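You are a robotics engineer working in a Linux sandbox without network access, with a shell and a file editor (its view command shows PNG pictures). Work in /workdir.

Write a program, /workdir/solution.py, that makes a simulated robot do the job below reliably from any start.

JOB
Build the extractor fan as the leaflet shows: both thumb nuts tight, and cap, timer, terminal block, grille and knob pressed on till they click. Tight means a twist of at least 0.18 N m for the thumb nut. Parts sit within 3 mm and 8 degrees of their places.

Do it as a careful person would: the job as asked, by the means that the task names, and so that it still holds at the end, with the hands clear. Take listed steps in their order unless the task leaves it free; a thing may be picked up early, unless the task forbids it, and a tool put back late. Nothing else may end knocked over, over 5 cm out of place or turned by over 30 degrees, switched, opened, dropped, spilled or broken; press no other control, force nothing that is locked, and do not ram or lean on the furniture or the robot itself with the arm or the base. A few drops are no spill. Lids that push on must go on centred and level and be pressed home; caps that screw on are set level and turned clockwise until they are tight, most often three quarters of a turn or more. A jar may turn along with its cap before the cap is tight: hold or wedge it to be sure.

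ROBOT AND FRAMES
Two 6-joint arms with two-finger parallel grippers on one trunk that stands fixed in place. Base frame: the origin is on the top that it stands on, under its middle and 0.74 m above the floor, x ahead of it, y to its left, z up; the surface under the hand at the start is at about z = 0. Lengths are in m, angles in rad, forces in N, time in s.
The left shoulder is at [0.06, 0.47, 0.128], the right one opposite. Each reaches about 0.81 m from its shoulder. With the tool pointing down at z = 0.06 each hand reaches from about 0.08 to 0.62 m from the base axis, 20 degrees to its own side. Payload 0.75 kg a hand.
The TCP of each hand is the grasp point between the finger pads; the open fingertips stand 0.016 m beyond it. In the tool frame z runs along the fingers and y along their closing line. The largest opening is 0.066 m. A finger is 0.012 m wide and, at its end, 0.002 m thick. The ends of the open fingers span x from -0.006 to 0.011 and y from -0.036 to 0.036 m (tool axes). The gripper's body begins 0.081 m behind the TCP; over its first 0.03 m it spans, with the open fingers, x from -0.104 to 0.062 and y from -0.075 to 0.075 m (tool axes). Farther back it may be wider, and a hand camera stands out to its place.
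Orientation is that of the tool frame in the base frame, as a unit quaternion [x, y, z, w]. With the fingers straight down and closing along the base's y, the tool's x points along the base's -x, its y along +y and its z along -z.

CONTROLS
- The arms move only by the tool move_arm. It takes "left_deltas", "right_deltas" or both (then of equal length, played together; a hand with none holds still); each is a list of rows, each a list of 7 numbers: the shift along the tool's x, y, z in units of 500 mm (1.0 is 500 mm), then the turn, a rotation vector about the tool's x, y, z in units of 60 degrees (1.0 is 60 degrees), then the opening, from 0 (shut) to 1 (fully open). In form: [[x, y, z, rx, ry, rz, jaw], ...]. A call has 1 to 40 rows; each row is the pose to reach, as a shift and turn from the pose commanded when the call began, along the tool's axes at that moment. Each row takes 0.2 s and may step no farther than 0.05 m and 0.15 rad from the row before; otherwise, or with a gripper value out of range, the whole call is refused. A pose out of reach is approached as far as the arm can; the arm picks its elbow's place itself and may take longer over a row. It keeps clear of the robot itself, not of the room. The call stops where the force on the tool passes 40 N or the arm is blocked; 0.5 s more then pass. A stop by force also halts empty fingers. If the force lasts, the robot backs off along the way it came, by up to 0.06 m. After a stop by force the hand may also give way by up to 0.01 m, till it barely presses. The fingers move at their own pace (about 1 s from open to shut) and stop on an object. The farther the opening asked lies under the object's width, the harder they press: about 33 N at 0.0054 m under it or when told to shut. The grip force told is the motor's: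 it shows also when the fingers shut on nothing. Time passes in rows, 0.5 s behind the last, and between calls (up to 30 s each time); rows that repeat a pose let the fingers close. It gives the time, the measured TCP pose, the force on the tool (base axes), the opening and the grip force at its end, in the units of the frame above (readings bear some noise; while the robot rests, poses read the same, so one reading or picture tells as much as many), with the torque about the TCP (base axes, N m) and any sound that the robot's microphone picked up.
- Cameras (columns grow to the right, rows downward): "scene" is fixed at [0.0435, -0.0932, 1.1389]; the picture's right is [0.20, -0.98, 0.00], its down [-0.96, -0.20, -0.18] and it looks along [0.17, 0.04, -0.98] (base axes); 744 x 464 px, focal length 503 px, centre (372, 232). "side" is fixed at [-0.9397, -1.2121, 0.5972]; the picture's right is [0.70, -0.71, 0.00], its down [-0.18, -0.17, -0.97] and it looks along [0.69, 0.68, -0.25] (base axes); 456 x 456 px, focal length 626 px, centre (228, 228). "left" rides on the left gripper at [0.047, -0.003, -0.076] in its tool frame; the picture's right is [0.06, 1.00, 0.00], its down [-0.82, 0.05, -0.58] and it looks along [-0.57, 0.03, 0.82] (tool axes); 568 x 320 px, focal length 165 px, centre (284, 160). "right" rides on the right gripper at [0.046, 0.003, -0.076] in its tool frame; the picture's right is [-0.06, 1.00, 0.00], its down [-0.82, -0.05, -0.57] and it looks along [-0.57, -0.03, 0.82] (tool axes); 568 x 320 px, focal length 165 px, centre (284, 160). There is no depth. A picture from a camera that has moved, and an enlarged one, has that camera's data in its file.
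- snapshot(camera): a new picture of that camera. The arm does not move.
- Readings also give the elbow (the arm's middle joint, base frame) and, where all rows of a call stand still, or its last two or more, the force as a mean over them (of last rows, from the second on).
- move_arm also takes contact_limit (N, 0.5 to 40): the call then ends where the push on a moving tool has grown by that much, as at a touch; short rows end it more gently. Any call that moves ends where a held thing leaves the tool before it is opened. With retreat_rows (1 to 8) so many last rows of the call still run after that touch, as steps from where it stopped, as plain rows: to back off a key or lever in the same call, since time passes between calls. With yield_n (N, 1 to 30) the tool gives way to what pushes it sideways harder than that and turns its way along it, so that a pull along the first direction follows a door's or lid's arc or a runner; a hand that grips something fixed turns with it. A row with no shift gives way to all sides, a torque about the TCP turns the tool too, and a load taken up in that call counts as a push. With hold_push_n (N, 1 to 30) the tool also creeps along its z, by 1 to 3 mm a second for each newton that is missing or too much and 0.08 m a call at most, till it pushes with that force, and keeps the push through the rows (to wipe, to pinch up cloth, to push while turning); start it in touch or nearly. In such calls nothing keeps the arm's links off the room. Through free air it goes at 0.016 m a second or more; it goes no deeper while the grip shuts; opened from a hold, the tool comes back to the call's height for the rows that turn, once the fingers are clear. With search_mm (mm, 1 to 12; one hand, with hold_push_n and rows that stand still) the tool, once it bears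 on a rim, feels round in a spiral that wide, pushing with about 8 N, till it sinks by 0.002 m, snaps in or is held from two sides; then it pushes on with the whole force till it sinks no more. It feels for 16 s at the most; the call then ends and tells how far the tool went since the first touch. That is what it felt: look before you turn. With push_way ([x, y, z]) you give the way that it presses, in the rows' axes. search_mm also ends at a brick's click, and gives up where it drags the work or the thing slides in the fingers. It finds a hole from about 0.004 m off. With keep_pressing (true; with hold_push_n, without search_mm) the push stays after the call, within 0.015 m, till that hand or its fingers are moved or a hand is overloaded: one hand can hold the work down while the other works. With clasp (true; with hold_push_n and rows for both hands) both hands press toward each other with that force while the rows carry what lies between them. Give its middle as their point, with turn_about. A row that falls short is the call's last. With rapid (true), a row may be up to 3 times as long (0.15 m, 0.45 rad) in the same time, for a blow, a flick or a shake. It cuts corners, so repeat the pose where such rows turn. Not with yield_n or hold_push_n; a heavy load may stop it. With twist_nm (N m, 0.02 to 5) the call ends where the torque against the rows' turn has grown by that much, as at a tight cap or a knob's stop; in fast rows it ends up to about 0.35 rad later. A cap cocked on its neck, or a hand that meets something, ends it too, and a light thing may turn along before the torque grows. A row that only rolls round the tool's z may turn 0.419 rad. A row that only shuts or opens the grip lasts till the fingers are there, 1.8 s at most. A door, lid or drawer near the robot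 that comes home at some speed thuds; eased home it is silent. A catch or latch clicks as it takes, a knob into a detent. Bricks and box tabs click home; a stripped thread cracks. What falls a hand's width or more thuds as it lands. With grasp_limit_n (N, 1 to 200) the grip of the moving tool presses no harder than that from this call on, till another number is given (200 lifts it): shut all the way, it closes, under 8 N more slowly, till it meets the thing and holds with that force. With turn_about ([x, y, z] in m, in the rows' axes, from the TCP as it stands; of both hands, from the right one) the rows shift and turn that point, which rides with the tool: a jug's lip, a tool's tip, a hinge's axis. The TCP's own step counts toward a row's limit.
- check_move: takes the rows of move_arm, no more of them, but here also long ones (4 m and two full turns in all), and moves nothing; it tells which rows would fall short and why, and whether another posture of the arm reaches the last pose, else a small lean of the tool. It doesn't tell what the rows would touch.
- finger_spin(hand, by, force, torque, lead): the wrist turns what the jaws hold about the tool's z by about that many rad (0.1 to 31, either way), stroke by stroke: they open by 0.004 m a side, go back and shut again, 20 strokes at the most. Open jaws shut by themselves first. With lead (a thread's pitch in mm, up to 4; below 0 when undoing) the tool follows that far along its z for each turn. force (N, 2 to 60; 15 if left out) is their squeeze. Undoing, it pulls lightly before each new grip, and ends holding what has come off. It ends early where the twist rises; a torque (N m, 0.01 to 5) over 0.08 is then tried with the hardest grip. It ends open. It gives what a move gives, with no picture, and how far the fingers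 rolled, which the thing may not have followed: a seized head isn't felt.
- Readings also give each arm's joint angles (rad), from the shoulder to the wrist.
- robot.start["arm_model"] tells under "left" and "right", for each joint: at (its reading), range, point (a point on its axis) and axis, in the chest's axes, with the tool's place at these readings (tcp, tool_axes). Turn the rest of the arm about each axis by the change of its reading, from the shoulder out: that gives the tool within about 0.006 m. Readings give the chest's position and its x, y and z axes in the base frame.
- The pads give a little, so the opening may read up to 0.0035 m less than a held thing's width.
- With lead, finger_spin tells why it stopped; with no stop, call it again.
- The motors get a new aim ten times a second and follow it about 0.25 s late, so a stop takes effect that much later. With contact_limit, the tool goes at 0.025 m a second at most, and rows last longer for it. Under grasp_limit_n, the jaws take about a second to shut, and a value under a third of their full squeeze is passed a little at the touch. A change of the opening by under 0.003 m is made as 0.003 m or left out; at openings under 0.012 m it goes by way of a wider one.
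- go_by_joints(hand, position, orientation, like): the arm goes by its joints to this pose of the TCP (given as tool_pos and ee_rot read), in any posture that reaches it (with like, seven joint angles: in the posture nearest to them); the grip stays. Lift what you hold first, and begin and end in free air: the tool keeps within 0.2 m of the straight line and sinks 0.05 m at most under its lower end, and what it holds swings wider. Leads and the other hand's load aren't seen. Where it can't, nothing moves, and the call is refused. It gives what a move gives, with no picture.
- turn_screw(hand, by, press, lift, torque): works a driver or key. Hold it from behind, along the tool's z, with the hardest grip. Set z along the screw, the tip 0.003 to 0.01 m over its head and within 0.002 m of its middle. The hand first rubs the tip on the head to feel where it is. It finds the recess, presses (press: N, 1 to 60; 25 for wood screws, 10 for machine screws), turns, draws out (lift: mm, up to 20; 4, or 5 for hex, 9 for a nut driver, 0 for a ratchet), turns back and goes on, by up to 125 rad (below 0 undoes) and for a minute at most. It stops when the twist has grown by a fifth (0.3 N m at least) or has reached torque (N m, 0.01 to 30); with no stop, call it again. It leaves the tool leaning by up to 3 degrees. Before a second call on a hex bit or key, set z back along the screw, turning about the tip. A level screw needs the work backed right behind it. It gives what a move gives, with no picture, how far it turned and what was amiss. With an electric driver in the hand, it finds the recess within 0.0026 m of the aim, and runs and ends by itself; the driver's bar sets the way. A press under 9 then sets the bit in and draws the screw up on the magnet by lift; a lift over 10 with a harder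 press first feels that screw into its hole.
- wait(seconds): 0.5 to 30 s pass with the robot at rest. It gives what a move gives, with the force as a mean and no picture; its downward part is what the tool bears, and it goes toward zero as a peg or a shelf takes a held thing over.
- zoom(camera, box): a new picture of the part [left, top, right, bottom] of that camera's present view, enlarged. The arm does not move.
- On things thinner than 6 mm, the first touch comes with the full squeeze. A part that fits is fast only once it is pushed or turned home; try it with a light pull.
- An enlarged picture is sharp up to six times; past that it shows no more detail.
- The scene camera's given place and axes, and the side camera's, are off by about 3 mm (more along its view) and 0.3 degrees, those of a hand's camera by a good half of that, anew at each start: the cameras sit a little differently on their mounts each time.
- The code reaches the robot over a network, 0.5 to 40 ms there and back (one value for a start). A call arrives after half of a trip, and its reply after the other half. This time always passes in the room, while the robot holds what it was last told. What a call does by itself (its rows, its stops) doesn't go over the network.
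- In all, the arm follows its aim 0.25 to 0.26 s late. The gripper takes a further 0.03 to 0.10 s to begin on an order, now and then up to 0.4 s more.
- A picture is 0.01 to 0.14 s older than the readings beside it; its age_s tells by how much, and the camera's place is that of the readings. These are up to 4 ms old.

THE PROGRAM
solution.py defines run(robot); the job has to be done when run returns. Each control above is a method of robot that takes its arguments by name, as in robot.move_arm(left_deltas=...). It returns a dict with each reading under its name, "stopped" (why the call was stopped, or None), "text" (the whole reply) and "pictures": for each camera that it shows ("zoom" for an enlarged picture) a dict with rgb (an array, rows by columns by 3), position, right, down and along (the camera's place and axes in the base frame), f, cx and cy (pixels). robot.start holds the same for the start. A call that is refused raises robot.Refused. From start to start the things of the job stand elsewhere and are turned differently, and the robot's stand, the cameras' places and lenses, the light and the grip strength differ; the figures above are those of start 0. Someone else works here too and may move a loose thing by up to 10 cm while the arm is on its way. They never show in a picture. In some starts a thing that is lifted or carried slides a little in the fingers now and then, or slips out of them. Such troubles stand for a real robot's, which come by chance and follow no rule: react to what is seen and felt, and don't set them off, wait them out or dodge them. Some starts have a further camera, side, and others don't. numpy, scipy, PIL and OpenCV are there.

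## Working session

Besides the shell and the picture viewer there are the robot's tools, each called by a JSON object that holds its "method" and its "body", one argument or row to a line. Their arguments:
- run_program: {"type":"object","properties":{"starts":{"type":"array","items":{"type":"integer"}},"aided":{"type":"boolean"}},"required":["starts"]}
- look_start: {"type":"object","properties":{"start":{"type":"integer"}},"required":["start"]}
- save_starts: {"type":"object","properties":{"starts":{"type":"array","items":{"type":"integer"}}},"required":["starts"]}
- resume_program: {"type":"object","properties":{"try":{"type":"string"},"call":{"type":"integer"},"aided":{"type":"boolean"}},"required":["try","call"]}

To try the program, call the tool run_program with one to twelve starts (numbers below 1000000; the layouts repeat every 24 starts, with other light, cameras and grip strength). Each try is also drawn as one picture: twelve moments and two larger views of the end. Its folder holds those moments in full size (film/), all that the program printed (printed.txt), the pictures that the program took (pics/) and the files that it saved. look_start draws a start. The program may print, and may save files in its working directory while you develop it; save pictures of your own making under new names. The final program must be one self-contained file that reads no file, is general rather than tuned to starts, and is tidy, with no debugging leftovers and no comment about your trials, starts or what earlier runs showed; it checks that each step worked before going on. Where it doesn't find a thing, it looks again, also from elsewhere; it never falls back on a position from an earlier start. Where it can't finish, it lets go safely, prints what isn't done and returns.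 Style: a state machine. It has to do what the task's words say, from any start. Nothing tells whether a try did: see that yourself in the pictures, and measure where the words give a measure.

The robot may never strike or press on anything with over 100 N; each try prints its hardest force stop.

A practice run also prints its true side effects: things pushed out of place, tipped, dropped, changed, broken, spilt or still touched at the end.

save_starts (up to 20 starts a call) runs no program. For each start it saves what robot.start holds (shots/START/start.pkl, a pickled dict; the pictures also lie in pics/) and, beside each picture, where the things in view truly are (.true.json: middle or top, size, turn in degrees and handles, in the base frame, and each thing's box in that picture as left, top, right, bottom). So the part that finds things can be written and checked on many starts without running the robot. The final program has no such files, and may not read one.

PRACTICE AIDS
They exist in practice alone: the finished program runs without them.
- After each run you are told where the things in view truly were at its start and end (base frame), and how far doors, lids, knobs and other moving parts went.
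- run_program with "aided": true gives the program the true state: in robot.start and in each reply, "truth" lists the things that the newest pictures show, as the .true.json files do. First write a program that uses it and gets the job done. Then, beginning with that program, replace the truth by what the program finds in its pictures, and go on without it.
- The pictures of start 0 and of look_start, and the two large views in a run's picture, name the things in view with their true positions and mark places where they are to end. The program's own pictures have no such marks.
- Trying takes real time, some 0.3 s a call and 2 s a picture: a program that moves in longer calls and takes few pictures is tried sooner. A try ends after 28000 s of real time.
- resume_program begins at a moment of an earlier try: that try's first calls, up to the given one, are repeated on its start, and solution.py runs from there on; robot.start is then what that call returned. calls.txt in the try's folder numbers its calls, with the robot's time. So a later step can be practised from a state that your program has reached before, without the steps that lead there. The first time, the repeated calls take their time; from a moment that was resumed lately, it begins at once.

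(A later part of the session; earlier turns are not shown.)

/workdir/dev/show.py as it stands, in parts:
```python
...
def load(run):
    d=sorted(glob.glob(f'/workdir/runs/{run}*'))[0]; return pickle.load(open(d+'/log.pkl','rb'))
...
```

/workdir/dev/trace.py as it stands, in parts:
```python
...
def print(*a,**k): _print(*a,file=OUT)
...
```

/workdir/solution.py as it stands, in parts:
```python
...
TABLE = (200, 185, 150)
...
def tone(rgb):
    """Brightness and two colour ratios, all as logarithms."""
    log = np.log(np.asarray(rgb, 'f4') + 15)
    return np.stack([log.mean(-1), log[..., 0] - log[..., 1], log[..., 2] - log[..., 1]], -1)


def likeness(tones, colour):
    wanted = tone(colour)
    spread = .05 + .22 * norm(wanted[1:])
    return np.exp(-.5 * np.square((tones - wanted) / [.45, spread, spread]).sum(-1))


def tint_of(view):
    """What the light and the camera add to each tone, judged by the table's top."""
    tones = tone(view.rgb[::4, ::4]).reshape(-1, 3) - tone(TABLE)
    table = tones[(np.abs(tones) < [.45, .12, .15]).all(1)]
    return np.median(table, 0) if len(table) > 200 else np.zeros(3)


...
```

```bash
cd /workdir && cat src/d_arm.py src/a_math.py
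```

```text
# ---------------------------------------------------------------- the arms

JOINT_LOW = np.array([-3.0, -1.78, .45, -3.0, .15, -2.98])
JOINT_HIGH = np.array([3.0, 1.19, 3.04, 3.0, 2.15, 2.98])
JOINT_STIFFNESS = np.array([43, 265, 227, 78, 37, 10.4])        # N m / rad
JOINT_DRAG = np.array([2, 14, 8.5, 3, 4, 4.5]) * 1e-3           # lag behind the aim from friction
UPPER_ARM, FOREARM, HAND = np.array([.05955, 0, .3]), .3, .2
FULL_OPENING = .066
HARD_PUSH = 31                                                  # N: one step short of the robot's force stop
# How far joint zeros, the arm's foot and the camera's mount may be from what the robot tells.
FLAW_SPREAD = np.r_[[.012] * 3, [.06] * 3, [.005] * 3, [.007] * 3, [.0017] * 3, [.003] * 3]
PADS = np.array([3.5, 0, 10]) * MM                              # where the fingers pinch, in the tool's frame
TIP = np.array([4, 0, 16]) * MM
# A finger's cross-sections: z, from x, to x, and from y, to y beyond half the opening (mm).
FINGER = np.array([(16, -1.5, 9.5, -.3, 2), (0, -6.5, 12, .5, 6.5), (-20, -15, 16.5, 2.5, 16.5),
                   (-37, -22, 20.5, 4, 23), (-52, -28.5, 30, 5.5, 26), (-74, -24, 24, 6, 28)])
# The rail, the cameras, their bracket and the wrist, with a margin: ranges of x, y and z (mm).
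HAND_BLOCKS = (((-32, 32), (-80, 80), (-110, -70)), ((32, 66), (-36, 36), (-95, -69)),
               ((-60, -32), (-36, 36), (-110, -78)), ((-119, -60), (-36, 36), (-140, -91)),
               ((-36, 36), (-40, 40), (-230, -124)))


def within_range(joints, margin):
    return bool(((joints > JOINT_LOW + margin) & (joints < JOINT_HIGH - margin)).all())


def hand_at(point, yaw=0., lean=0.):
    """The tool's pose that puts the pads at this point."""
    return tool_pose(point, yaw, lean) @ frame(None, -PADS)


def finger_points(sections, opening, across=2):
    return np.array([(x, y + opening / 2 / MM, z) for z, x0, x1, y0, y1 in sections
                     for x in np.linspace(x0, x1, across) for y in (y0, y1)]) * MM


@functools.cache
def hand_points(opening):
    """Points all over the hand's surface."""
    finger = finger_points(np.vstack([np.linspace(a, b, 4) for a, b in zip(FINGER, FINGER[1:])]), opening, 4)
    blocks = [np.array(list(itertools.product(*(np.linspace(a, b, (b - a) // 14 + 2) for a, b in block)))) * MM
              for block in HAND_BLOCKS]
    return np.vstack([finger, finger * [1, -1, 1], *blocks])


class Trouble(Exception):
    """A step did not go as it should."""


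class Arm:
    """One arm and its camera. All poses are true ones: the readings corrected for the arm's flaws."""

    def __init__(self, robot, side):
        self.robot, self.side = robot, side
        self.sign = -1 if side == 'left' else 1
        self.shoulder = np.array([.06, -self.sign * .47, .128])
        self.flaws = np.zeros(18)
        self.sounds = ''
        self.shunned, self.barred = [], []      # postures in which something went wrong, or that the robot refused
        self.take(robot.start)
        self.jaw, self.bound_for = self.opening, self.joints
        self.aim = self.joints - self.sag(self.joints)
        self.heading, self.astray = np.zeros(6), False
        self.wide = View(robot.start['pictures'][side])
        self.mount = inv(self.told) @ self.wide.told

    # -- kinematics

    def chain(self, joints):
        """The ideal arm's tool pose, joint axes and points on them."""
        waist = turn_z(self.sign * joints[0])
        upper = waist @ turn_y(joints[1])
        fore = upper @ turn_y(joints[2])
        rolled = fore @ turn_z(self.sign * joints[3])
        hand = rolled @ turn_y(joints[4]) @ turn_z(self.sign * joints[5])
        elbow = self.shoulder + upper @ UPPER_ARM
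        wrist = elbow + FOREARM * fore[:, 2]
        axes = [self.sign * UP, waist[:, 1], waist[:, 1], self.sign * fore[:, 2], rolled[:, 1],
                self.sign * hand[:, 2]]
        points = [self.shoulder, self.shoulder, elbow, wrist, wrist, wrist]
        return frame(hand, wrist + HAND * hand[:, 2]), np.array(axes), np.array(points)

    def ideal_joints(self, pose):
        x, y, z = pose[:3, 3] - HAND * pose[:3, 2] - self.shoulder
        upper, crook = norm(UPPER_ARM), np.arctan2(UPPER_ARM[0], UPPER_ARM[2])
        span = np.clip(norm([x, y, z]), .02, upper + FOREARM - 1e-6)
        heading = np.arctan2(y, x)
        lift = np.arctan2(np.hypot(x, y), z) - crook - np.arccos(
            (upper ** 2 + span ** 2 - FOREARM ** 2) / (2 * upper * span))
        bend = np.pi + crook - np.arccos((upper ** 2 + FOREARM ** 2 - span ** 2) / (2 * upper * FOREARM))
        hand = (turn_z(heading) @ turn_y(lift + bend)).T @ pose[:3, :3]
        return np.array([self.sign * heading, lift, bend, self.sign * np.arctan2(hand[1, 2], hand[0, 2]),
                         np.arccos(np.clip(hand[2, 2], -1, 1)),
                         self.sign * np.arctan2(hand[2, 1], -hand[2, 0])])

    def foot(self, flaws):
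        return moved(frame(None, self.shoulder), flaws[6:12]) @ frame(None, -self.shoulder)

    def pose_at(self, joints, flaws=None):
        flaws = self.flaws if flaws is None else flaws
        return self.foot(flaws) @ self.chain(joints + flaws[:6])[0]

    def camera_at(self, joints, flaws=None):
        flaws = self.flaws if flaws is None else flaws
        return self.pose_at(joints, flaws) @ moved(self.mount, flaws[12:])

    def joints_for(self, pose):
        return self.ideal_joints(inv(self.foot(self.flaws)) @ pose) - self.flaws[:6]

    def reaches(self, pose, margin=0.):
        return within_range(self.joints_for(pose), margin)

    def strain(self, pose, margin=.15):
        """How awkward a pose is for the arm, or how like one that has gone wrong; infinite if out of reach."""
        joints = self.joints_for(pose)
        if not within_range(joints, margin) or any(norm(joints - other) < .25 for other in self.barred):
            return np.inf
        bent = .3 * joints[5] ** 2 + .5 * joints[3] ** 2 + 6 * max(joints[2] - 2.15, 0) ** 2 + 1.5 * (1 + pose[2, 2])
        return bent + sum(3 * np.exp(-np.square((joints - other) / .4).sum()) for other in self.shunned)

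    def jacobian(self, joints):
        pose, axes, points = self.chain(joints + self.flaws[:6])
        return np.vstack([np.cross(axes, pose[:3, 3] - points).T, axes.T])

    def sag(self, joints):
        """How far the arm's own weight pulls the joints past their aim."""
        reach = norm((self.chain(joints)[2][3] - self.shoulder)[:2])
        return np.array([0, .038 * reach, .004, 0, 0, 0])

    @property
    def pose(self):
        return self.pose_at(self.joints)

    def hulls(self):
        """Sets of points whose convex hulls hold the foot, the links and the hand."""
        foot, corners = self.shoulder * [1, 1, 0], np.array(list(itertools.product((-.035, .035), repeat=3)))
        ends = [foot, *self.chain(self.joints)[2][1:4]]
        return [foot + [turn_z(k * np.pi / 6) @ [.105, 0, .02] for k in range(12)],
                *(np.vstack([a + corners, b + corners]) for a, b in zip(ends, ends[1:])),
                apply(self.pose, hand_points(FULL_OPENING))]

    def clears_mast(self, pose):
        elbow, wrist = self.chain(self.joints_for(pose))[2][2:4]
        return norm(np.linspace(elbow, wrist, 12)[:, :2], axis=1).min() > .055

    def drawn_in(self, pose, margin):
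        """The pose, shifted toward the shoulder by as little as brings it within reach, or None."""
        way = (self.shoulder - pose[:3, 3]) * [1, 1, 0]
        poses = (frame(None, way / norm(way) * pull) @ pose for pull in np.arange(0, .061, .01))
        return next((pose for pose in poses if self.reaches(pose, margin)), None)

    # -- moving

    def take(self, reply):
        self.reply = reply
        self.told = frame(Rotation.from_quat(reply[self.side + '_ee_rot']).as_matrix(),
                          reply[self.side + '_tool_pos'])
        self.joints = self.ideal_joints(self.told)
        self.opening = reply[self.side + '_opening']
        self.sounds += ' '.join(line for line in reply['text'].splitlines() if line.startswith('heard'))

    def send(self, aims, **options):
        """Run the joints through these aims, in rows that the robot accepts."""
        rows, last = [], self.aim
        for aim in aims:
            change = between(self.chain(last)[0], self.chain(aim)[0])
            count = int(max(norm(change[:3]) / .04, norm(change[3:]) / .13)) + 1
            rows += list(np.linspace(last, aim, count + 1)[1:])
            last = aim
        for first in range(0, len(rows), 22):
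            origin, deltas = inv(self.chain(self.aim)[0]), []
            for self.aim in rows[first:first + 22]:
                change = between(np.eye(4), origin @ self.chain(self.aim)[0])
                deltas.append([*(change / np.repeat([.5, np.pi / 3], 3)).tolist(),
                               float(np.clip(self.jaw / FULL_OPENING, 0, 1))])
            self.take(self.robot.move_arm(**{self.side + '_deltas': deltas}, **options))
            if 'out of reach' in self.reply['text']:
                self.barred.append(self.bound_for)
            if self.reply['stopped'] or 'out of reach' in self.reply['text']:
                self.lose_aim()
                raise Trouble(self.reply['stopped'] or 'a pose is out of reach')

    def leg(self, start, pose, pace):
        """Joint readings on the straight way to a pose; a load stays level if the joints allow it."""
        origin, goal = self.pose_at(start), self.joints_for(pose)
        shift, spin = pose[:3, 3] - origin[:3, 3], frame(pose[:3, :3] @ origin[:3, :3].T)
        tip = between(upright((0, 0, 0), yaw_of(spin)), spin)[3:]
        shares = np.linspace(0, 1, int(max(norm(shift), np.abs(goal - start).max() / 4) / pace) + 3)[1:]
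        shares -= np.sin(2 * np.pi * shares) / 12
        blends = start + shares[:, None] * (goal - start)
        level = ([turn(t * tip) @ turn_z(t * (yaw_of(spin) + 2 * np.pi * k)) @ origin[:3, :3] for t in shares]
                 for k in (0, 1, -1))
        for turns in (*level, [self.pose_at(blend)[:3, :3] for blend in blends]):
            poses = [frame(axes, origin[:3, 3] + t * shift) for axes, t in zip(turns, shares)]
            way = np.array([self.joints_for(pose) for pose in poses])
            good = (np.abs(way - blends).max(1) < 1) & [self.reaches(pose) for pose in poses]
            if good.all():
                break
        return list(np.where(good[:, None], way, blends))

    def travel(self, *poses, pace=.03):
        """Go through free air along straight lines, easing in and out."""
        way = [self.joints]
        for pose in poses:
            self.bound_for = self.joints_for(pose)
            if not self.reaches(pose):
                raise Trouble('a pose is out of reach')
            way += self.leg(way[-1], pose, pace)
        aims, lead = [], self.aim - self.joints + self.sag(self.joints)
        for before, joints in zip(way, way[1:]):
            lead = np.clip(lead + 8 * (joints - before), -JOINT_DRAG, JOINT_DRAG)
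            aims.append(joints - self.sag(joints) + lead)
        self.send(aims + aims[-1:])
        self.heading = lead / JOINT_DRAG

    def creep(self, pose, pace=.002):
        """Go a short way from where the tool is, allowing for the friction in the joints."""
        change = self.joints_for(pose) - self.joints
        heading = np.where(np.abs(change) > 8e-4, np.sign(change), self.heading)
        start = self.aim + .7 * (heading - self.heading) * JOINT_DRAG
        count = int(norm(pose[:3, 3] - self.pose[:3, 3]) / pace) + 1
        self.heading = heading
        self.send([start + change * t for t in (*np.linspace(0, 1, count + 1)[1:], 1)])

    def settle(self, pose, tolerance=.5 * MM):
        """Come down to a pose from above, and correct until the tool is right over it; tells whether it is."""
        for attempt in range(2):
            if attempt or self.pose[2, 3] > pose[2, 3] + .012:
                self.travel(raised(pose, .008), pace=.012)
            self.creep(raised(pose, .004))
            for slack in np.array([0, .2, .5, .9]) * MM:
                self.creep(frame(pose[:3, :3], [*pose[:2, 3], min(pose[2, 3], self.pose[2, 3] + .001)]))
                if norm((self.pose - pose)[:2, 3]) < tolerance + slack:
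                    return True
        return False

    def push(self, depth, force, pace=.002):
        """Go straight down by depth, then bear down with this force."""
        start, lead = self.pose, self.aim - self.joints
        down = self.joints_for(raised(start, -MM)) - self.joints
        heading = np.where(np.abs(down) > 4e-4, np.sign(down), self.heading)
        lead = lead + .7 * (heading - self.heading) * JOINT_DRAG
        self.heading = heading
        aims = [self.joints_for(raised(start, -d)) + lead for d in np.linspace(0, depth, int(depth / pace) + 2)[1:]]
        give = -self.jacobian(self.joints)[2] / JOINT_STIFFNESS
        aims += [aims[-1] + give * f for f in np.linspace(0, force, int(force / 3) + 2)[1:]]
        self.send(aims + aims[-1:])

    def rise_to(self, height):
        """Come back up, if the tool has sunk below this height."""
        for _ in range(3):
            if self.pose[2, 3] < height - .0015:
                self.creep(raised(self.pose, height - self.pose[2, 3]))

    def lower_to_touch(self, depth):
        """Go down in short steps, by depth at the most, until the tool lags as something bears it."""
        start = self.pose[2, 3]
        for asked in np.arange(.003, depth + .003, .003):
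            self.push(.003, 0)
            if asked - (start - self.pose[2, 3]) > .0045:
                break

    def twist(self, angle):
        """Roll the hand clockwise about its own axis; returns the torque it then bears, friction included."""
        roll = self.sign * angle * np.eye(6)[5]
        self.heading[5] = self.sign
        self.send([self.aim + roll] * 2)
        lag = self.sign * (self.aim - self.joints)[5]
        return (self.reply[self.side + '_torque'][2] + lag * JOINT_STIFFNESS[5]) / 2

    def push_to_click(self, most):
        """Bear down harder and harder, by this much at the most; tells whether a click was heard."""
        for _ in range(most // 4):
            if 'snap' not in self.sounds and self.reply[self.side + '_contact_force'][2] < HARD_PUSH:
                self.push(0, 4)
        return 'snap' in self.sounds

    def relax(self):
        """Stop bearing on whatever the tool touches."""
        self.heading = np.zeros(6)
        self.send([self.joints - self.sag(self.joints)] * 2)

    def grip(self, opening, squeeze=200):
        self.jaw = opening
        self.send([self.aim] * 2, grasp_limit_n=squeeze)

    def lose_aim(self):
        """The robot has changed the arm's aim by itself: guess it until it can be set anew."""
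        self.aim, self.heading, self.astray = self.joints - self.sag(self.joints), np.zeros(6), True

    def regain_aim(self):
        """In free air, set the aim to a known pose."""
        pose = self.chain(self.aim)[0]
        self.take(self.robot.go_by_joints(hand=self.side, position=pose[:3, 3].tolist(),
                                          orientation=Rotation.from_matrix(pose[:3, :3]).as_quat().tolist(),
                                          like=list(self.reply[self.side + '_joint angles'])))
        self.astray = False

    # -- looking

    def look(self, points=None):
        """A picture from the hand's camera, enlarged so that it just holds these points."""
        self.wide.pose = self.camera_at(self.joints)
        view = photograph(self.robot, self.side, self.wide, points)
        view.joints = self.ideal_joints(view.told @ inv(self.mount))
        view.pose, view.tool = self.camera_at(view.joints), self.pose_at(view.joints)
        for sign in (1, -1):
            for k in range(len(FINGER) - 1):
                hull = finger_points(FINGER[k:k + 2] + [0, -1.5, 1.5, -.7, 1.5], self.opening)
                view.cover(apply(view.tool, hull * [1, sign, 1]), 2)
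        return view

    def calibrate(self, sightings, landmark, doubt):
        """Find the arm's flaws, and the landmark's pose, from sightings of it.

        A sighting: joint readings, the landmark's pose before the camera, and a weight matrix."""
        spread = np.r_[FLAW_SPREAD, doubt]

        def misfit(scaled):
            flaws, pose = (scaled * spread)[:18], moved(landmark, (scaled * spread)[18:])
            return np.concatenate([scaled] + [weight @ between(pose, self.camera_at(joints, flaws) @ seen)
                                              for joints, seen, weight in sightings])

        scaled = np.r_[self.flaws / FLAW_SPREAD, np.zeros(6)]
        for _ in range(3):
            now = misfit(scaled)
            slope = np.array([misfit(scaled + 1e-3 * unit) - now for unit in np.eye(24)]).T / 1e-3
            scaled -= np.linalg.lstsq(slope, now, rcond=None)[0]
        self.flaws = (scaled * spread)[:18]
        return moved(landmark, (scaled * spread)[18:]), norm(misfit(scaled)[24:].reshape(-1, 6), axis=1)


def photograph(robot, camera, wide, points=None):
    """A new picture, enlarged around these points; wide is the camera's whole view."""
    if points is not None:
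        pixels = np.clip(wide.project(points), 0, wide.size)
        low, high = pixels.min(0), pixels.max(0)
        size = wide.size * np.clip(((high - low) / wide.size).max(), 1 / 6, 1)
        if size[0] < .95 * wide.size[0]:
            corner = np.clip((low + high - size) / 2, 0, wide.size - size)
            box = [int(x) for x in (*corner, *(corner + size))]
            return View(robot.zoom(camera=camera, box=box)['pictures']['zoom'])
    return View(robot.snapshot(camera=camera)['pictures'][camera])


"""Builds the extractor fan, part by part in the leaflet's order.

Parts are found by fitting models of their edges to the pictures. Each arm first calibrates itself by looking at
the back plate; then a state machine (Job) fetches each part, feels it into its seat, and checks how it sits.
"""
import contextlib
import functools
import itertools

import cv2
import numpy as np
from numpy.linalg import inv, norm
from scipy.spatial.transform import Rotation

MM = 1e-3
DEG = np.pi / 180
UP = np.array([0., 0., 1.])


# ---------------------------------------------------------------- poses

def frame(axes=None, origin=(0, 0, 0)):
    pose = np.eye(4)
    if axes is not None:
        pose[:3, :3] = axes
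    pose[:3, 3] = origin
    return pose


def turn(vector):
    return cv2.Rodrigues(np.asarray(vector, float))[0]


def turn_y(angle):
    c, s = np.cos(angle), np.sin(angle)
    return np.array([[c, 0, s], [0, 1, 0], [-s, 0, c]])


def turn_z(angle):
    c, s = np.cos(angle), np.sin(angle)
    return np.array([[c, -s, 0], [s, c, 0], [0, 0, 1]])


def apply(pose, points):
    return np.asarray(points) @ pose[:3, :3].T + pose[:3, 3]


def moved(pose, change):
    """The pose shifted by change[:3] and turned about its own origin by change[3:]."""
    return frame(turn(change[3:]) @ pose[:3, :3], pose[:3, 3] + change[:3])


def between(a, b):
    """The change that takes pose a to pose b."""
    spin = Rotation.from_matrix(b[:3, :3] @ a[:3, :3].T).as_rotvec()
    return np.r_[b[:3, 3] - a[:3, 3], spin]


def raised(pose, height):
    return frame(pose[:3, :3], pose[:3, 3] + height * UP)


def upright(origin, yaw=0.):
    return frame(turn_z(yaw), origin)


def yaw_of(pose):
    return np.arctan2(pose[1, 0] - pose[0, 1], pose[0, 0] + pose[1, 1])


def tilt_of(pose):
    return np.arccos(np.clip(pose[2, 2], -1, 1))


def wrapped(angle):
    return (angle + np.pi) % (2 * np.pi) - np.pi


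def tool_pose(origin, yaw=0., lean=0.):
    """Fingers down, the camera behind them as seen along yaw; lean > 0 lowers the camera's side."""
    return frame(turn_z(yaw) @ turn_y(np.pi - lean), origin)
```

```bash
cd /workdir && sed -n 48,140p src/f_bench.py; cat mk.sh; cat dev/st.py; cat dev/t58.py; cat dev/show2.py
```

```text
    def __init__(self, robot):
        self.robot = robot
        self.arms = self.left, self.right = Arm(robot, 'left'), Arm(robot, 'right')
        self.parts, self.trays, self.fixed = fan_parts(), trays(), surroundings()
        self.plate, self.hood, self.nuts = self.parts[0], self.parts[7], self.parts[8:10]
        self.scene, self.scene_fix = View(robot.start['pictures']['scene']), np.eye(4)

    def things(self, *skip):
        return [p for p in self.parts + self.trays if p.known and p not in skip]

    def neighbours(self, part):
        """The shapes and poses of the parts that may hide some of this one."""
        return [(p.shape, p.pose) for p in self.things(part, *self.trays)
                if norm(p.middle - part.middle) < (norm(p.size) + norm(part.size)) / 2 + .03]

    def floor_under(self, points, *skip):
        """These points, set on what lies there: the table, a tray, or the fan."""
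        flat, eye = np.reshape(points, (-1, 3)) * [1, 1, 0], 50 * UP
        for part in self.things(*skip):
            if part in (self.plate, self.hood, *self.trays) or isinstance(part.host, Part):
                local = apply(inv(part.pose), flat) * [1, 1, 0]
                over = (np.abs(local) < part.size / 2).all(1)
                height = part.pose[2, 3] + eye[2] * (1 - part.shape.cast(eye, local[over] - eye)[0])
                flat[over, 2] = np.maximum(flat[over, 2], height)
        return flat.reshape(np.shape(points))

    def floor_of(self, part):
        """The spot that a part rests on."""
        if part in self.trays or part is self.plate:
            return part.middle * [1, 1, 0]
        heights = self.floor_under(part.middle + .008 * RING, part)[:, 2]
        return np.array([*part.middle[:2], np.median(heights)])

    def face_of(self, part):
        """The part by which this one is seen: the hood stands for the back plate that it covers."""
        return self.hood if part is self.plate and self.hood.host is part else part

    def merge_into_hood(self, nut):
        """From now on see a tight nut as a mark of the hood: it shows better than the hood's white edges."""
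        add_nut(self.hood.shape, *(nut.seat - self.hood.seat) / MM)
        nut.local = None

    def put_by_face(self, part, pose):
        face = self.face_of(part)
        part.put(pose if face is part else pose @ inv(face.local), part.host)

    # -- seeing

    def scene_view(self):
        view = photograph(self.robot, 'scene', self.scene, FIELD[[0, 0, -1, -1], [0, -1, 0, -1]])
        view.pose = self.scene_fix @ view.told
        for hull in self.left.hulls() + self.right.hulls():
            view.cover(hull)
        return view

    def take_stock(self, view):
        """Check that each loose thing is still at its place, and look for those that are not."""
        loose = [self.hood, *self.trays] + sorted(self.parts[:7] + self.parts[8:], key=lambda p: -p.size[:2].prod())
        missing = [p for p in loose if p.host is None and not (p.known and self.still_there(view, p))]
        if self.plate in missing and self.plate.known:
            missing.remove(self.plate)
            self.find(view, self.plate)
        for part in missing:
            part.local = None
        for part in self.things(*self.trays):
            view.cover(apply(part.pose, part.shape.points))
        for part in missing:
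            if self.find(view, part) and part not in self.trays:
                view.cover(apply(self.face_of(part).pose, self.face_of(part).shape.points))

    def still_there(self, view, part):
        if part in self.trays:
            return True
        face = self.face_of(part)
        pose, score, _ = fit([view], face.shape, face.pose, ON_TABLE, (4, 3, 2.5), self.neighbours(face))
        return score > .42 and norm(between(face.pose, pose)[:2]) < .007

    def find(self, view, part):
        """Look for a part all over a picture; tells whether it seems to be there."""
        face, view.tint = self.face_of(part), tint_of(view)
        ground = FIELD + .002 * UP
        if part.size[0] < .1:
            ground[..., 2] = cv2.medianBlur(self.floor_under(FIELD)[..., 2].astype('f4'), 5)
        taken = part.ruled_out + [apply(nut.on.pose, nut.seat) for nut in self.nuts if nut.fast]
        for score, pose in search(view, face, ground):
            if score > .15 and all(norm((pose[:3, 3] - spot)[:2]) > .015 for spot in taken):
                self.put_by_face(part, pose)
                part.put(part.resting(self.floor_of(part), part.pose[:3, :3]))
                return True
        return False

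    def identify(self, views, part, guesses=()):
#!/bin/bash
# mk.sh [run call]: a traced program, optionally resuming at a state of an earlier run
cd /workdir; cat src/[a-z]_*.py dev/dbg.py > dev/core.py; cat dev/core.py dev/trace.py > solution.py
if [ -n "$1" ]; then python - "$@" <<'P'
import sys,pickle,glob,zlib,base64
d=sorted(glob.glob(f'runs/{sys.argv[1]}*'))[0]; S,st=pickle.load(open(d+'/states.pkl','rb'))
c=[s for s in S if s[0]==int(sys.argv[2]) and (len(sys.argv)<4 or s[1]==sys.argv[3])][0]
open('solution.py','a').write('import zlib,base64\nRESUME=zlib.decompress(base64.b64decode(%r))\n'%base64.b64encode(zlib.compress(pickle.dumps((*c,st)))))
print(d,c[:2])
P
fi
[ -f dev/extra.py ] && cat dev/extra.py >> solution.py
python -c "import solution"
import sys; sys.path[:0]=['/workdir/dev']
from show import *
import solution, builtins; print=builtins.print
class R0:
    class Refused(Exception): pass
def job(run,call,state=None):
    d=sorted(glob.glob(f'/workdir/runs/{run}*'))[0]; S,st=pickle.load(open(d+'/states.pkl','rb'))
    c=[s for s in S if s[0]==call and state in(None,s[1])][0]
    r=R0(); r.start=st; r.n=0; r.last={}; J=Job(r); restore(J,pickle.loads(c[2])); solution.JOB=J; return J
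import sys; sys.path[:0]=['/workdir/dev']
from st import *
J=job('042_start79',795,'survey'); L=load('042_start79'); p=J.part
v=unpack(L[179]['view']); J.take_stock(v); print(p.known and p.pose.round(3))
v=unpack(L[192]['view']); fits,_=J.identify([v],p); print([(s,q.round(3)) for s,q in fits]); p.put(fits[0][1])
t=time.time(); print(J.plan(),J.arm.side,J.grip.round(3),J.opening,J.spot.round(3),(p.pose@J.grip).round(3),(J.spot@J.grip).round(3),time.time()-t)
# show2.py run:idx[r] ... : overlays from several runs
import sys; sys.path[:0]=['/workdir/dev']
from show import *
import functools
ld=functools.cache(load); ims=[];lab=[]
for a in sys.argv[1:]:
    run,i=a.split(':'); raw=i.endswith('r'); e=ld(run)[int(i.rstrip('r'))]; v=unpack(e['view']); sc=795/v.rgb.shape[1]
    im=cv2.resize(v.rgb,None,fx=sc,fy=sc,interpolation=cv2.INTER_CUBIC) if raw else draw(v,items(e),sc)
    ims.append(im); lab.append(f"{a} {e['tag']}")
h=max(i.shape[0] for i in ims); w=max(i.shape[1] for i in ims)
ims=[np.pad(i,((0,h-i.shape[0]),(0,w-i.shape[1]),(0,0))) for i in ims]
mont(ims,'/workdir/pics/show.png',min(2,len(ims)),lab)
```

```bash
cd /workdir && wc -l runs/051_start327/calls.txt && head -5 runs/051_start327/calls.txt | cut -c1-300; ls dev; ls runs/051_start327/pics | grep png | awk -F_ '$1>=430' | tr '\n' ' '
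```

```text
519 runs/051_start327/calls.txt
1 2.0 s move_arm
2 2.0 s zoom
3 20.8 s move_arm
4 20.8 s zoom
5 24.5 s move_arm
ba.py
ba2.py
core.py
dbg.py
e1.py
e2.py
e3.py
e4.py
e5.py
e6.py
e7.py
ed.py
final1.txt
geo.py
lib0.py
mont.py
ortho.py
plt.py
scat.py
show.py
show2.py
st.py
t1.py
t10.py
t11.py
t12.py
t13.py
t14.py
t15.py
t16.py
t17.py
t18.py
t19.py
t2.py
t20.py
t21.py
t22.py
t23.py
t24.py
t25.py
t26.py
t27.py
t28.py
t29.py
t3.py
t30.py
t31.py
t32.py
t33.py
t34.py
t35.py
t36.py
t37.py
t38.py
t39.py
t4.py
t40.py
t41.py
t42.py
t43.py
t44.py
t45.py
t46.py
t47.py
t48.py
t49.py
t5.py
t50.py
t51.py
t52.py
t53.py
t54.py
t55.py
t56.py
t57.py
t58.py
t59.py
t6.py
t60.py
t61.py
t62.py
t63.py
t7.py
t8.py
t9.py
trace.py
truth.py
vis0.py
431_left.png 433_zoom.png 435_zoom.png 437_right.png 439_right.png 441_right.png 445_left.png 450_zoom.png 452_zoom.png 454_right.png 457_zoom.png 461_zoom.png 464_zoom.png 466_right.png 468_right.png 470_right.png 474_left.png 480_zoom.png 483_zoom.png 485_right.png 487_right.png 489_right.png 493_left.png 496_zoom.png 506_zoom.png 509_zoom.png 520_zoom.png 523_zoom.png 533_zoom.png 536_zoom.png 547_zoom.png 550_zoom.png 560_zoom.png 563_zoom.png 
```

```bash
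cd /workdir && ls runs/051_start327/pics | grep png | awk -F_ '$1>=340' | tr '\n' ' '; echo; python - <<'P'
import glob,json,sys,cv2,numpy as np
sys.path[:0]=['dev']
fs=[f for f in sorted(glob.glob('runs/051_start327/pics/*.png')) if int(f.split('/')[-1][:3])>=375]
ims=[]
for f in fs:
    im=cv2.imread(f); im=cv2.resize(im,(320,190)); cv2.putText(im,f.split('/')[-1][:-4],(3,14),0,.5,(0,255,255),1); ims.append(im)
while len(ims)%5: ims.append(ims[0]*0)
print(len(ims))
rows=[np.hstack(ims[i:i+5]) for i in range(0,len(ims),5)]
cv2.imwrite('pics/m1.png',np.vstack(rows[:6])); cv2.imwrite('pics/m2.png',np.vstack(rows[6:]))
P
```

```text
340_zoom.png 342_zoom.png 344_zoom.png 353_zoom.png 355_zoom.png 358_zoom.png 359_zoom.png 361_zoom.png 373_zoom.png 377_zoom.png 380_zoom.png 383_zoom.png 385_left.png 387_zoom.png 390_zoom.png 392_left.png 394_zoom.png 396_zoom.png 399_right.png 401_right.png 403_right.png 406_left.png 408_zoom.png 410_zoom.png 412_zoom.png 415_zoom.png 417_zoom.png 419_zoom.png 421_zoom.png 423_right.png 425_right.png 427_right.png 431_left.png 433_zoom.png 435_zoom.png 437_right.png 439_right.png 441_right.png 445_left.png 450_zoom.png 452_zoom.png 454_right.png 457_zoom.png 461_zoom.png 464_zoom.png 466_right.png 468_right.png 470_right.png 474_left.png 480_zoom.png 483_zoom.png 485_right.png 487_right.png 489_right.png 493_left.png 496_zoom.png 506_zoom.png 509_zoom.png 520_zoom.png 523_zoom.png 533_zoom.png 536_zoom.png 547_zoom.png 550_zoom.png 560_zoom.png 563_zoom.png 
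60
```

View /workdir/pics/m1.png

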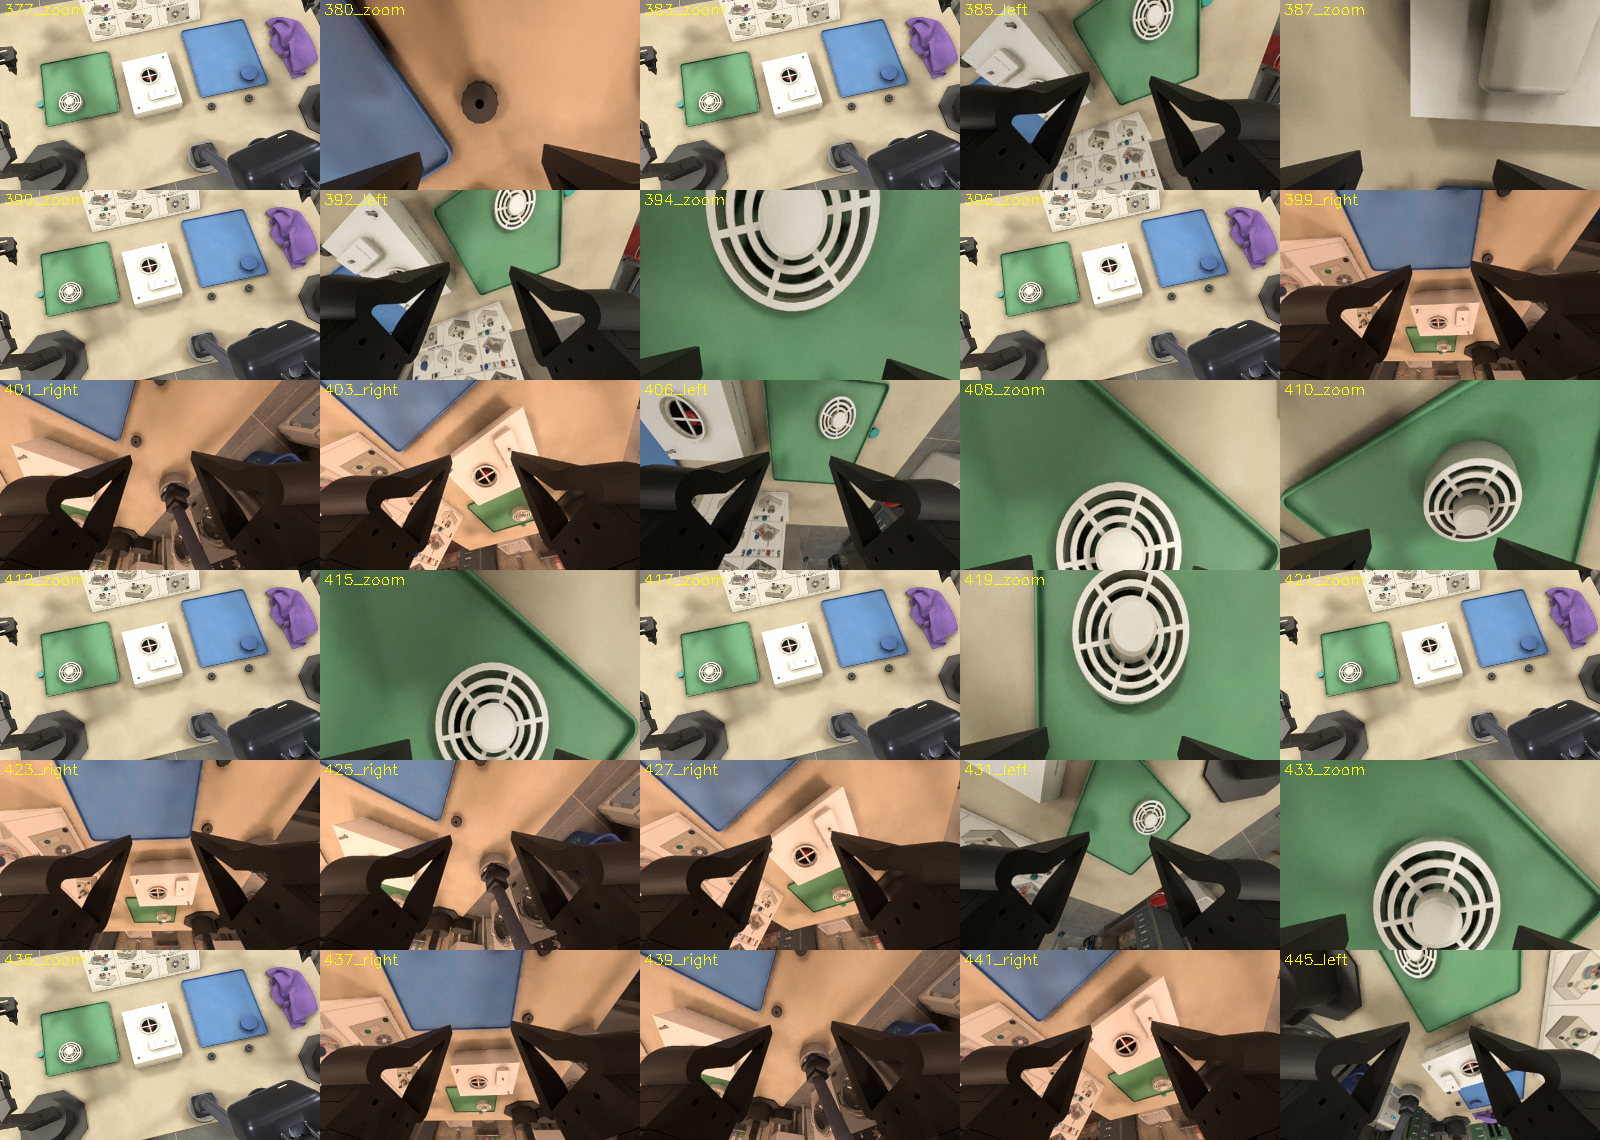

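```bash
cd /workdir && cat > dev/t64.py <<'P'
import sys,glob,json; sys.path[:0]=['/workdir']
import numpy as np, cv2
from solution import *
def ld(f):
    j=json.load(open(f[:-4]+'.json')); return j
f='runs/051_start327/pics/380_zoom.png'; print(ld(f))
for f in ['380_zoom','399_right','401_right','403_right','000_right','000_left','387_zoom','377_zoom']:
    rgb=cv2.imread(f'runs/051_start327/pics/{f}.png')[...,::-1]
    class V: pass
    v=V(); v.rgb=rgb
    print(f, rgb.shape, tint_of(v).round(3), (np.median(tone(rgb).reshape(-1,3),0)-tone(TABLE)).round(3))
rgb=cv2.imread('runs/051_start327/pics/380_zoom.png')[...,::-1]
h,w=rgb.shape[:2]
nut=rgb[int(h*.48):int(h*.50),int(w*.47):int(w*.53)].reshape(-1,3).mean(0); tab=rgb[int(h*.3):int(h*.4),int(w*.7):int(w*.8)].reshape(-1,3).mean(0)
print(nut,tab,tone(nut)-tone((75,73,68)),tone(tab)-tone(TABLE))
v.rgb=rgb; print(likeness(tone(nut)-tint_of(v),(75,73,68)))
P
python dev/t64.py; cat src/b_vision.py | sed -n 1,140p
```

```text
{'position': [0.1533, -0.1026, 0.162], 'right': [-0.871, 0.4913, 0.0049], 'down': [0.4119, 0.7247, 0.5523], 'along': [0.2677, 0.483, -0.8336], 'f': 335.6, 'cx': 283.0, 'cy': 325.7, 'age_s': 0.023}
380_zoom (320, 568, 3) [0. 0. 0.] [-0.302  0.188 -0.074]
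399_right (320, 568, 3) [0. 0. 0.] [-0.449  0.157  0.001]
401_right (320, 568, 3) [0.208 0.05  0.049] [-0.602  0.16  -0.002]
403_right (320, 568, 3) [0.198 0.058 0.038] [-0.298  0.161 -0.012]
000_right (320, 568, 3) [0.165 0.113 0.048] [-0.663  0.167  0.002]
000_left (320, 568, 3) [-0.108 -0.01   0.077] [-0.512 -0.012  0.075]
387_zoom (320, 568, 3) [-0.135  0.017  0.018] [-0.165  0.016  0.019]
377_zoom (464, 744, 3) [0.095 0.005 0.019] [-0.037 -0.003  0.025]
[61.28163265 46.56734694 38.50612245] [230.03289474 174.10361842 130.1995614 ] [-0.32054234  0.19182777 -0.08183885] [-0.01770163  0.18677664 -0.07181454]
0.0037021121210312996
# ---------------------------------------------------------------- fitting shapes to pictures

ANY = (np.nan,) * 3     # the colour of a surface that mirrors its surroundings


class View:
    """A picture and the pose of its camera."""

    def __init__(self, picture):
        self.rgb = picture['rgb']
        self.focal = picture['f']
        self.centre = np.array([picture['cx'], picture['cy']])
        axes = np.array([picture['right'], picture['down'], picture['along']]).T
        self.told = frame(Rotation.from_matrix(axes).as_matrix(), picture['position'])
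        self.pose = self.told
        self.size = np.array(self.rgb.shape[1::-1])
        self.clear = np.ones(self.rgb.shape[:2], np.uint8)
        self.blurs = {}

    def blurred(self, sigma):
        if sigma not in self.blurs:
            self.blurs[sigma] = cv2.GaussianBlur(self.rgb.astype('f4'), (0, 0), sigma)
        return self.blurs[sigma]

    def project(self, points):
        local = (np.asarray(points) - self.pose[:3, 3]) @ self.pose[:3, :3]
        return self.focal * local[..., :2] / np.maximum(local[..., 2:], MM) + self.centre

    def rays(self, pixels):
        flat = (np.asarray(pixels, float) - self.centre) / self.focal
        return np.concatenate([flat, np.ones_like(flat[..., :1])], -1) @ self.pose[:3, :3].T

    def at_height(self, pixels, height):
        rays, eye = self.rays(pixels), self.pose[:3, 3]
        return eye + rays * (height - eye[2]) / rays[..., 2:]

    def sample(self, pixels, sigma):
        grid = (pixels.reshape(len(pixels), -1, 2) - .5).astype('f4')
        values = cv2.remap(self.blurred(sigma), grid, None, cv2.INTER_LINEAR,
                           borderMode=cv2.BORDER_REPLICATE)
        return values.reshape(pixels.shape[:-1] + (3,))

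    def shows(self, pixels):
        cell = np.floor(pixels).astype(int)
        good = ((cell > 2) & (cell < self.size - 3)).all(1)
        good[good] = self.clear[cell[good, 1], cell[good, 0]] > 0
        return good

    def cover(self, points, margin=0):
        """Mark the convex hull of these points as hidden."""
        hull = cv2.convexHull(np.clip(self.project(points), -2e4, 2e4).astype('i4'))
        cv2.fillConvexPoly(self.clear, hull, 0)
        if margin:
            cv2.polylines(self.clear, [hull], True, 0, 2 * margin)


class Shape:
    """A solid made of boxes and turned profiles (given in mm), with points along its edges."""

    def __init__(self, spacing=1.):
        self.spacing = spacing
        self.boxes, self.cones = np.zeros((0, 11)), np.zeros((0, 10))
        self.points, self.tangents, self.soft = np.zeros((0, 3)), np.zeros((0, 3)), np.zeros(0, bool)

    def steps(self, length):
        count = max(2, int(length / self.spacing))
        return (np.arange(count) + .5) / count

    def add_edge(self, points, tangents, soft=False):
        self.points = np.vstack([self.points, points * MM])
        self.soft = np.r_[self.soft, [soft] * len(points)]
        self.tangents = np.vstack([self.tangents, np.broadcast_to(tangents, points.shape)])

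    def line(self, a, b):
        self.add_edge(a + self.steps(norm(b - a))[:, None] * (b - a), (b - a) / norm(b - a))

    def circle(self, x, y, radius, z, soft):
        angle = self.steps(2 * np.pi * radius) * 2 * np.pi
        c, s = np.cos(angle), np.sin(angle)
        self.add_edge(np.c_[x + radius * c, y + radius * s, z + 0 * c], np.c_[-s, c, 0 * c], soft)

    def box(self, x, y, dx, dy, z0, z1, colour, yaw=0., edges='top foot sides'):
        """edges may name: top, ridge (the long edges of the top), foot, sides."""
        sizes = np.array([x, y, (z0 + z1) / 2, dx / 2, dy / 2, (z1 - z0) / 2]) * MM
        self.boxes = np.vstack([self.boxes, [*sizes, np.cos(yaw), np.sin(yaw), *colour]])
        corners = [turn_z(yaw) @ [a * dx / 2, b * dy / 2, 0] + [x, y, 0]
                   for a, b in ((1, 1), (-1, 1), (-1, -1), (1, -1))]
        for k, (a, b) in enumerate(zip(corners, corners[1:] + corners)):
            if 'top' in edges or 'ridge' in edges and k % 2 == (dx < dy):
                self.line(a + z1 * UP, b + z1 * UP)
            if 'foot' in edges:
                self.line(a + z0 * UP, b + z0 * UP)
            if 'sides' in edges:
                self.line(a + z0 * UP, a + z1 * UP)
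        return self

    def lathe(self, profile, colour, x=0., y=0., soft=(), outlined=True):
        """profile: (radius, z[, colour from here on]), from the outer foot up and inward.

        soft lists the corners of the profile that show only where they form the contour."""
        for a, b in zip(profile, profile[1:]):
            colour = a[2] if len(a) > 2 else colour
            sizes = np.array([x, y, *a[:2], *b[:2]]) * MM
            self.cones = np.vstack([self.cones, [*sizes, outlined, *colour]])
        for k, (radius, z, *_) in enumerate(profile):
            if outlined and radius > 0:
                self.circle(x, y, radius, z, k in soft)
        return self

    def outline(self, eye):
        """Edge points and tangents, with the contours of the round sides as seen from eye."""
        points, tangents = [self.points], [self.tangents]
        for x, y, r0, z0, r1, z1, outlined in self.cones[:, :7]:
            if not outlined or z1 - z0 < 2 * MM:
                continue
            slope = (r1 - r0) / (z1 - z0)
            cosine = (r0 + slope * (eye[2] - z0)) / np.hypot(eye[0] - x, eye[1] - y)
            if abs(cosine) > .98:
                continue
            t = self.steps((z1 - z0) / MM)
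            for sign in (-1, 1):
                angle = np.arctan2(eye[1] - y, eye[0] - x) + sign * np.arccos(cosine)
                c, s, radius = np.cos(angle), np.sin(angle), r0 + t * (r1 - r0)
                points.append(np.c_[x + radius * c, y + radius * s, z0 + t * (z1 - z0)])
                tangents.append(np.tile([slope * c, slope * s, 1], (len(t), 1)))
        return np.vstack(points), np.vstack(tangents)

    def distance(self, points):
        """How far each point is from the solid."""
        offset = points[:, None] - self.boxes[:, :3]
        x, y, z, c, s = *offset.transpose(2, 0, 1), *self.boxes[:, 6:8].T
        beyond = np.abs(np.stack([c * x + s * y, c * y - s * x, z], -1)) - self.boxes[:, 3:6]
        x, y, r0, z0, r1, z1 = self.cones[:, :6].T
        radius = np.hypot(points[:, :1] - x, points[:, 1:2] - y)
        aside = np.maximum(np.minimum(r0, r1) - radius, radius - np.maximum(r0, r1))
        above = points[:, 2:] - np.maximum(z0, z1)
        return np.c_[norm(np.maximum(beyond, 0), axis=2),
                     np.hypot(np.maximum(aside, 0), np.maximum(above, 0))].min(1)

    def cast(self, eye, rays):
```

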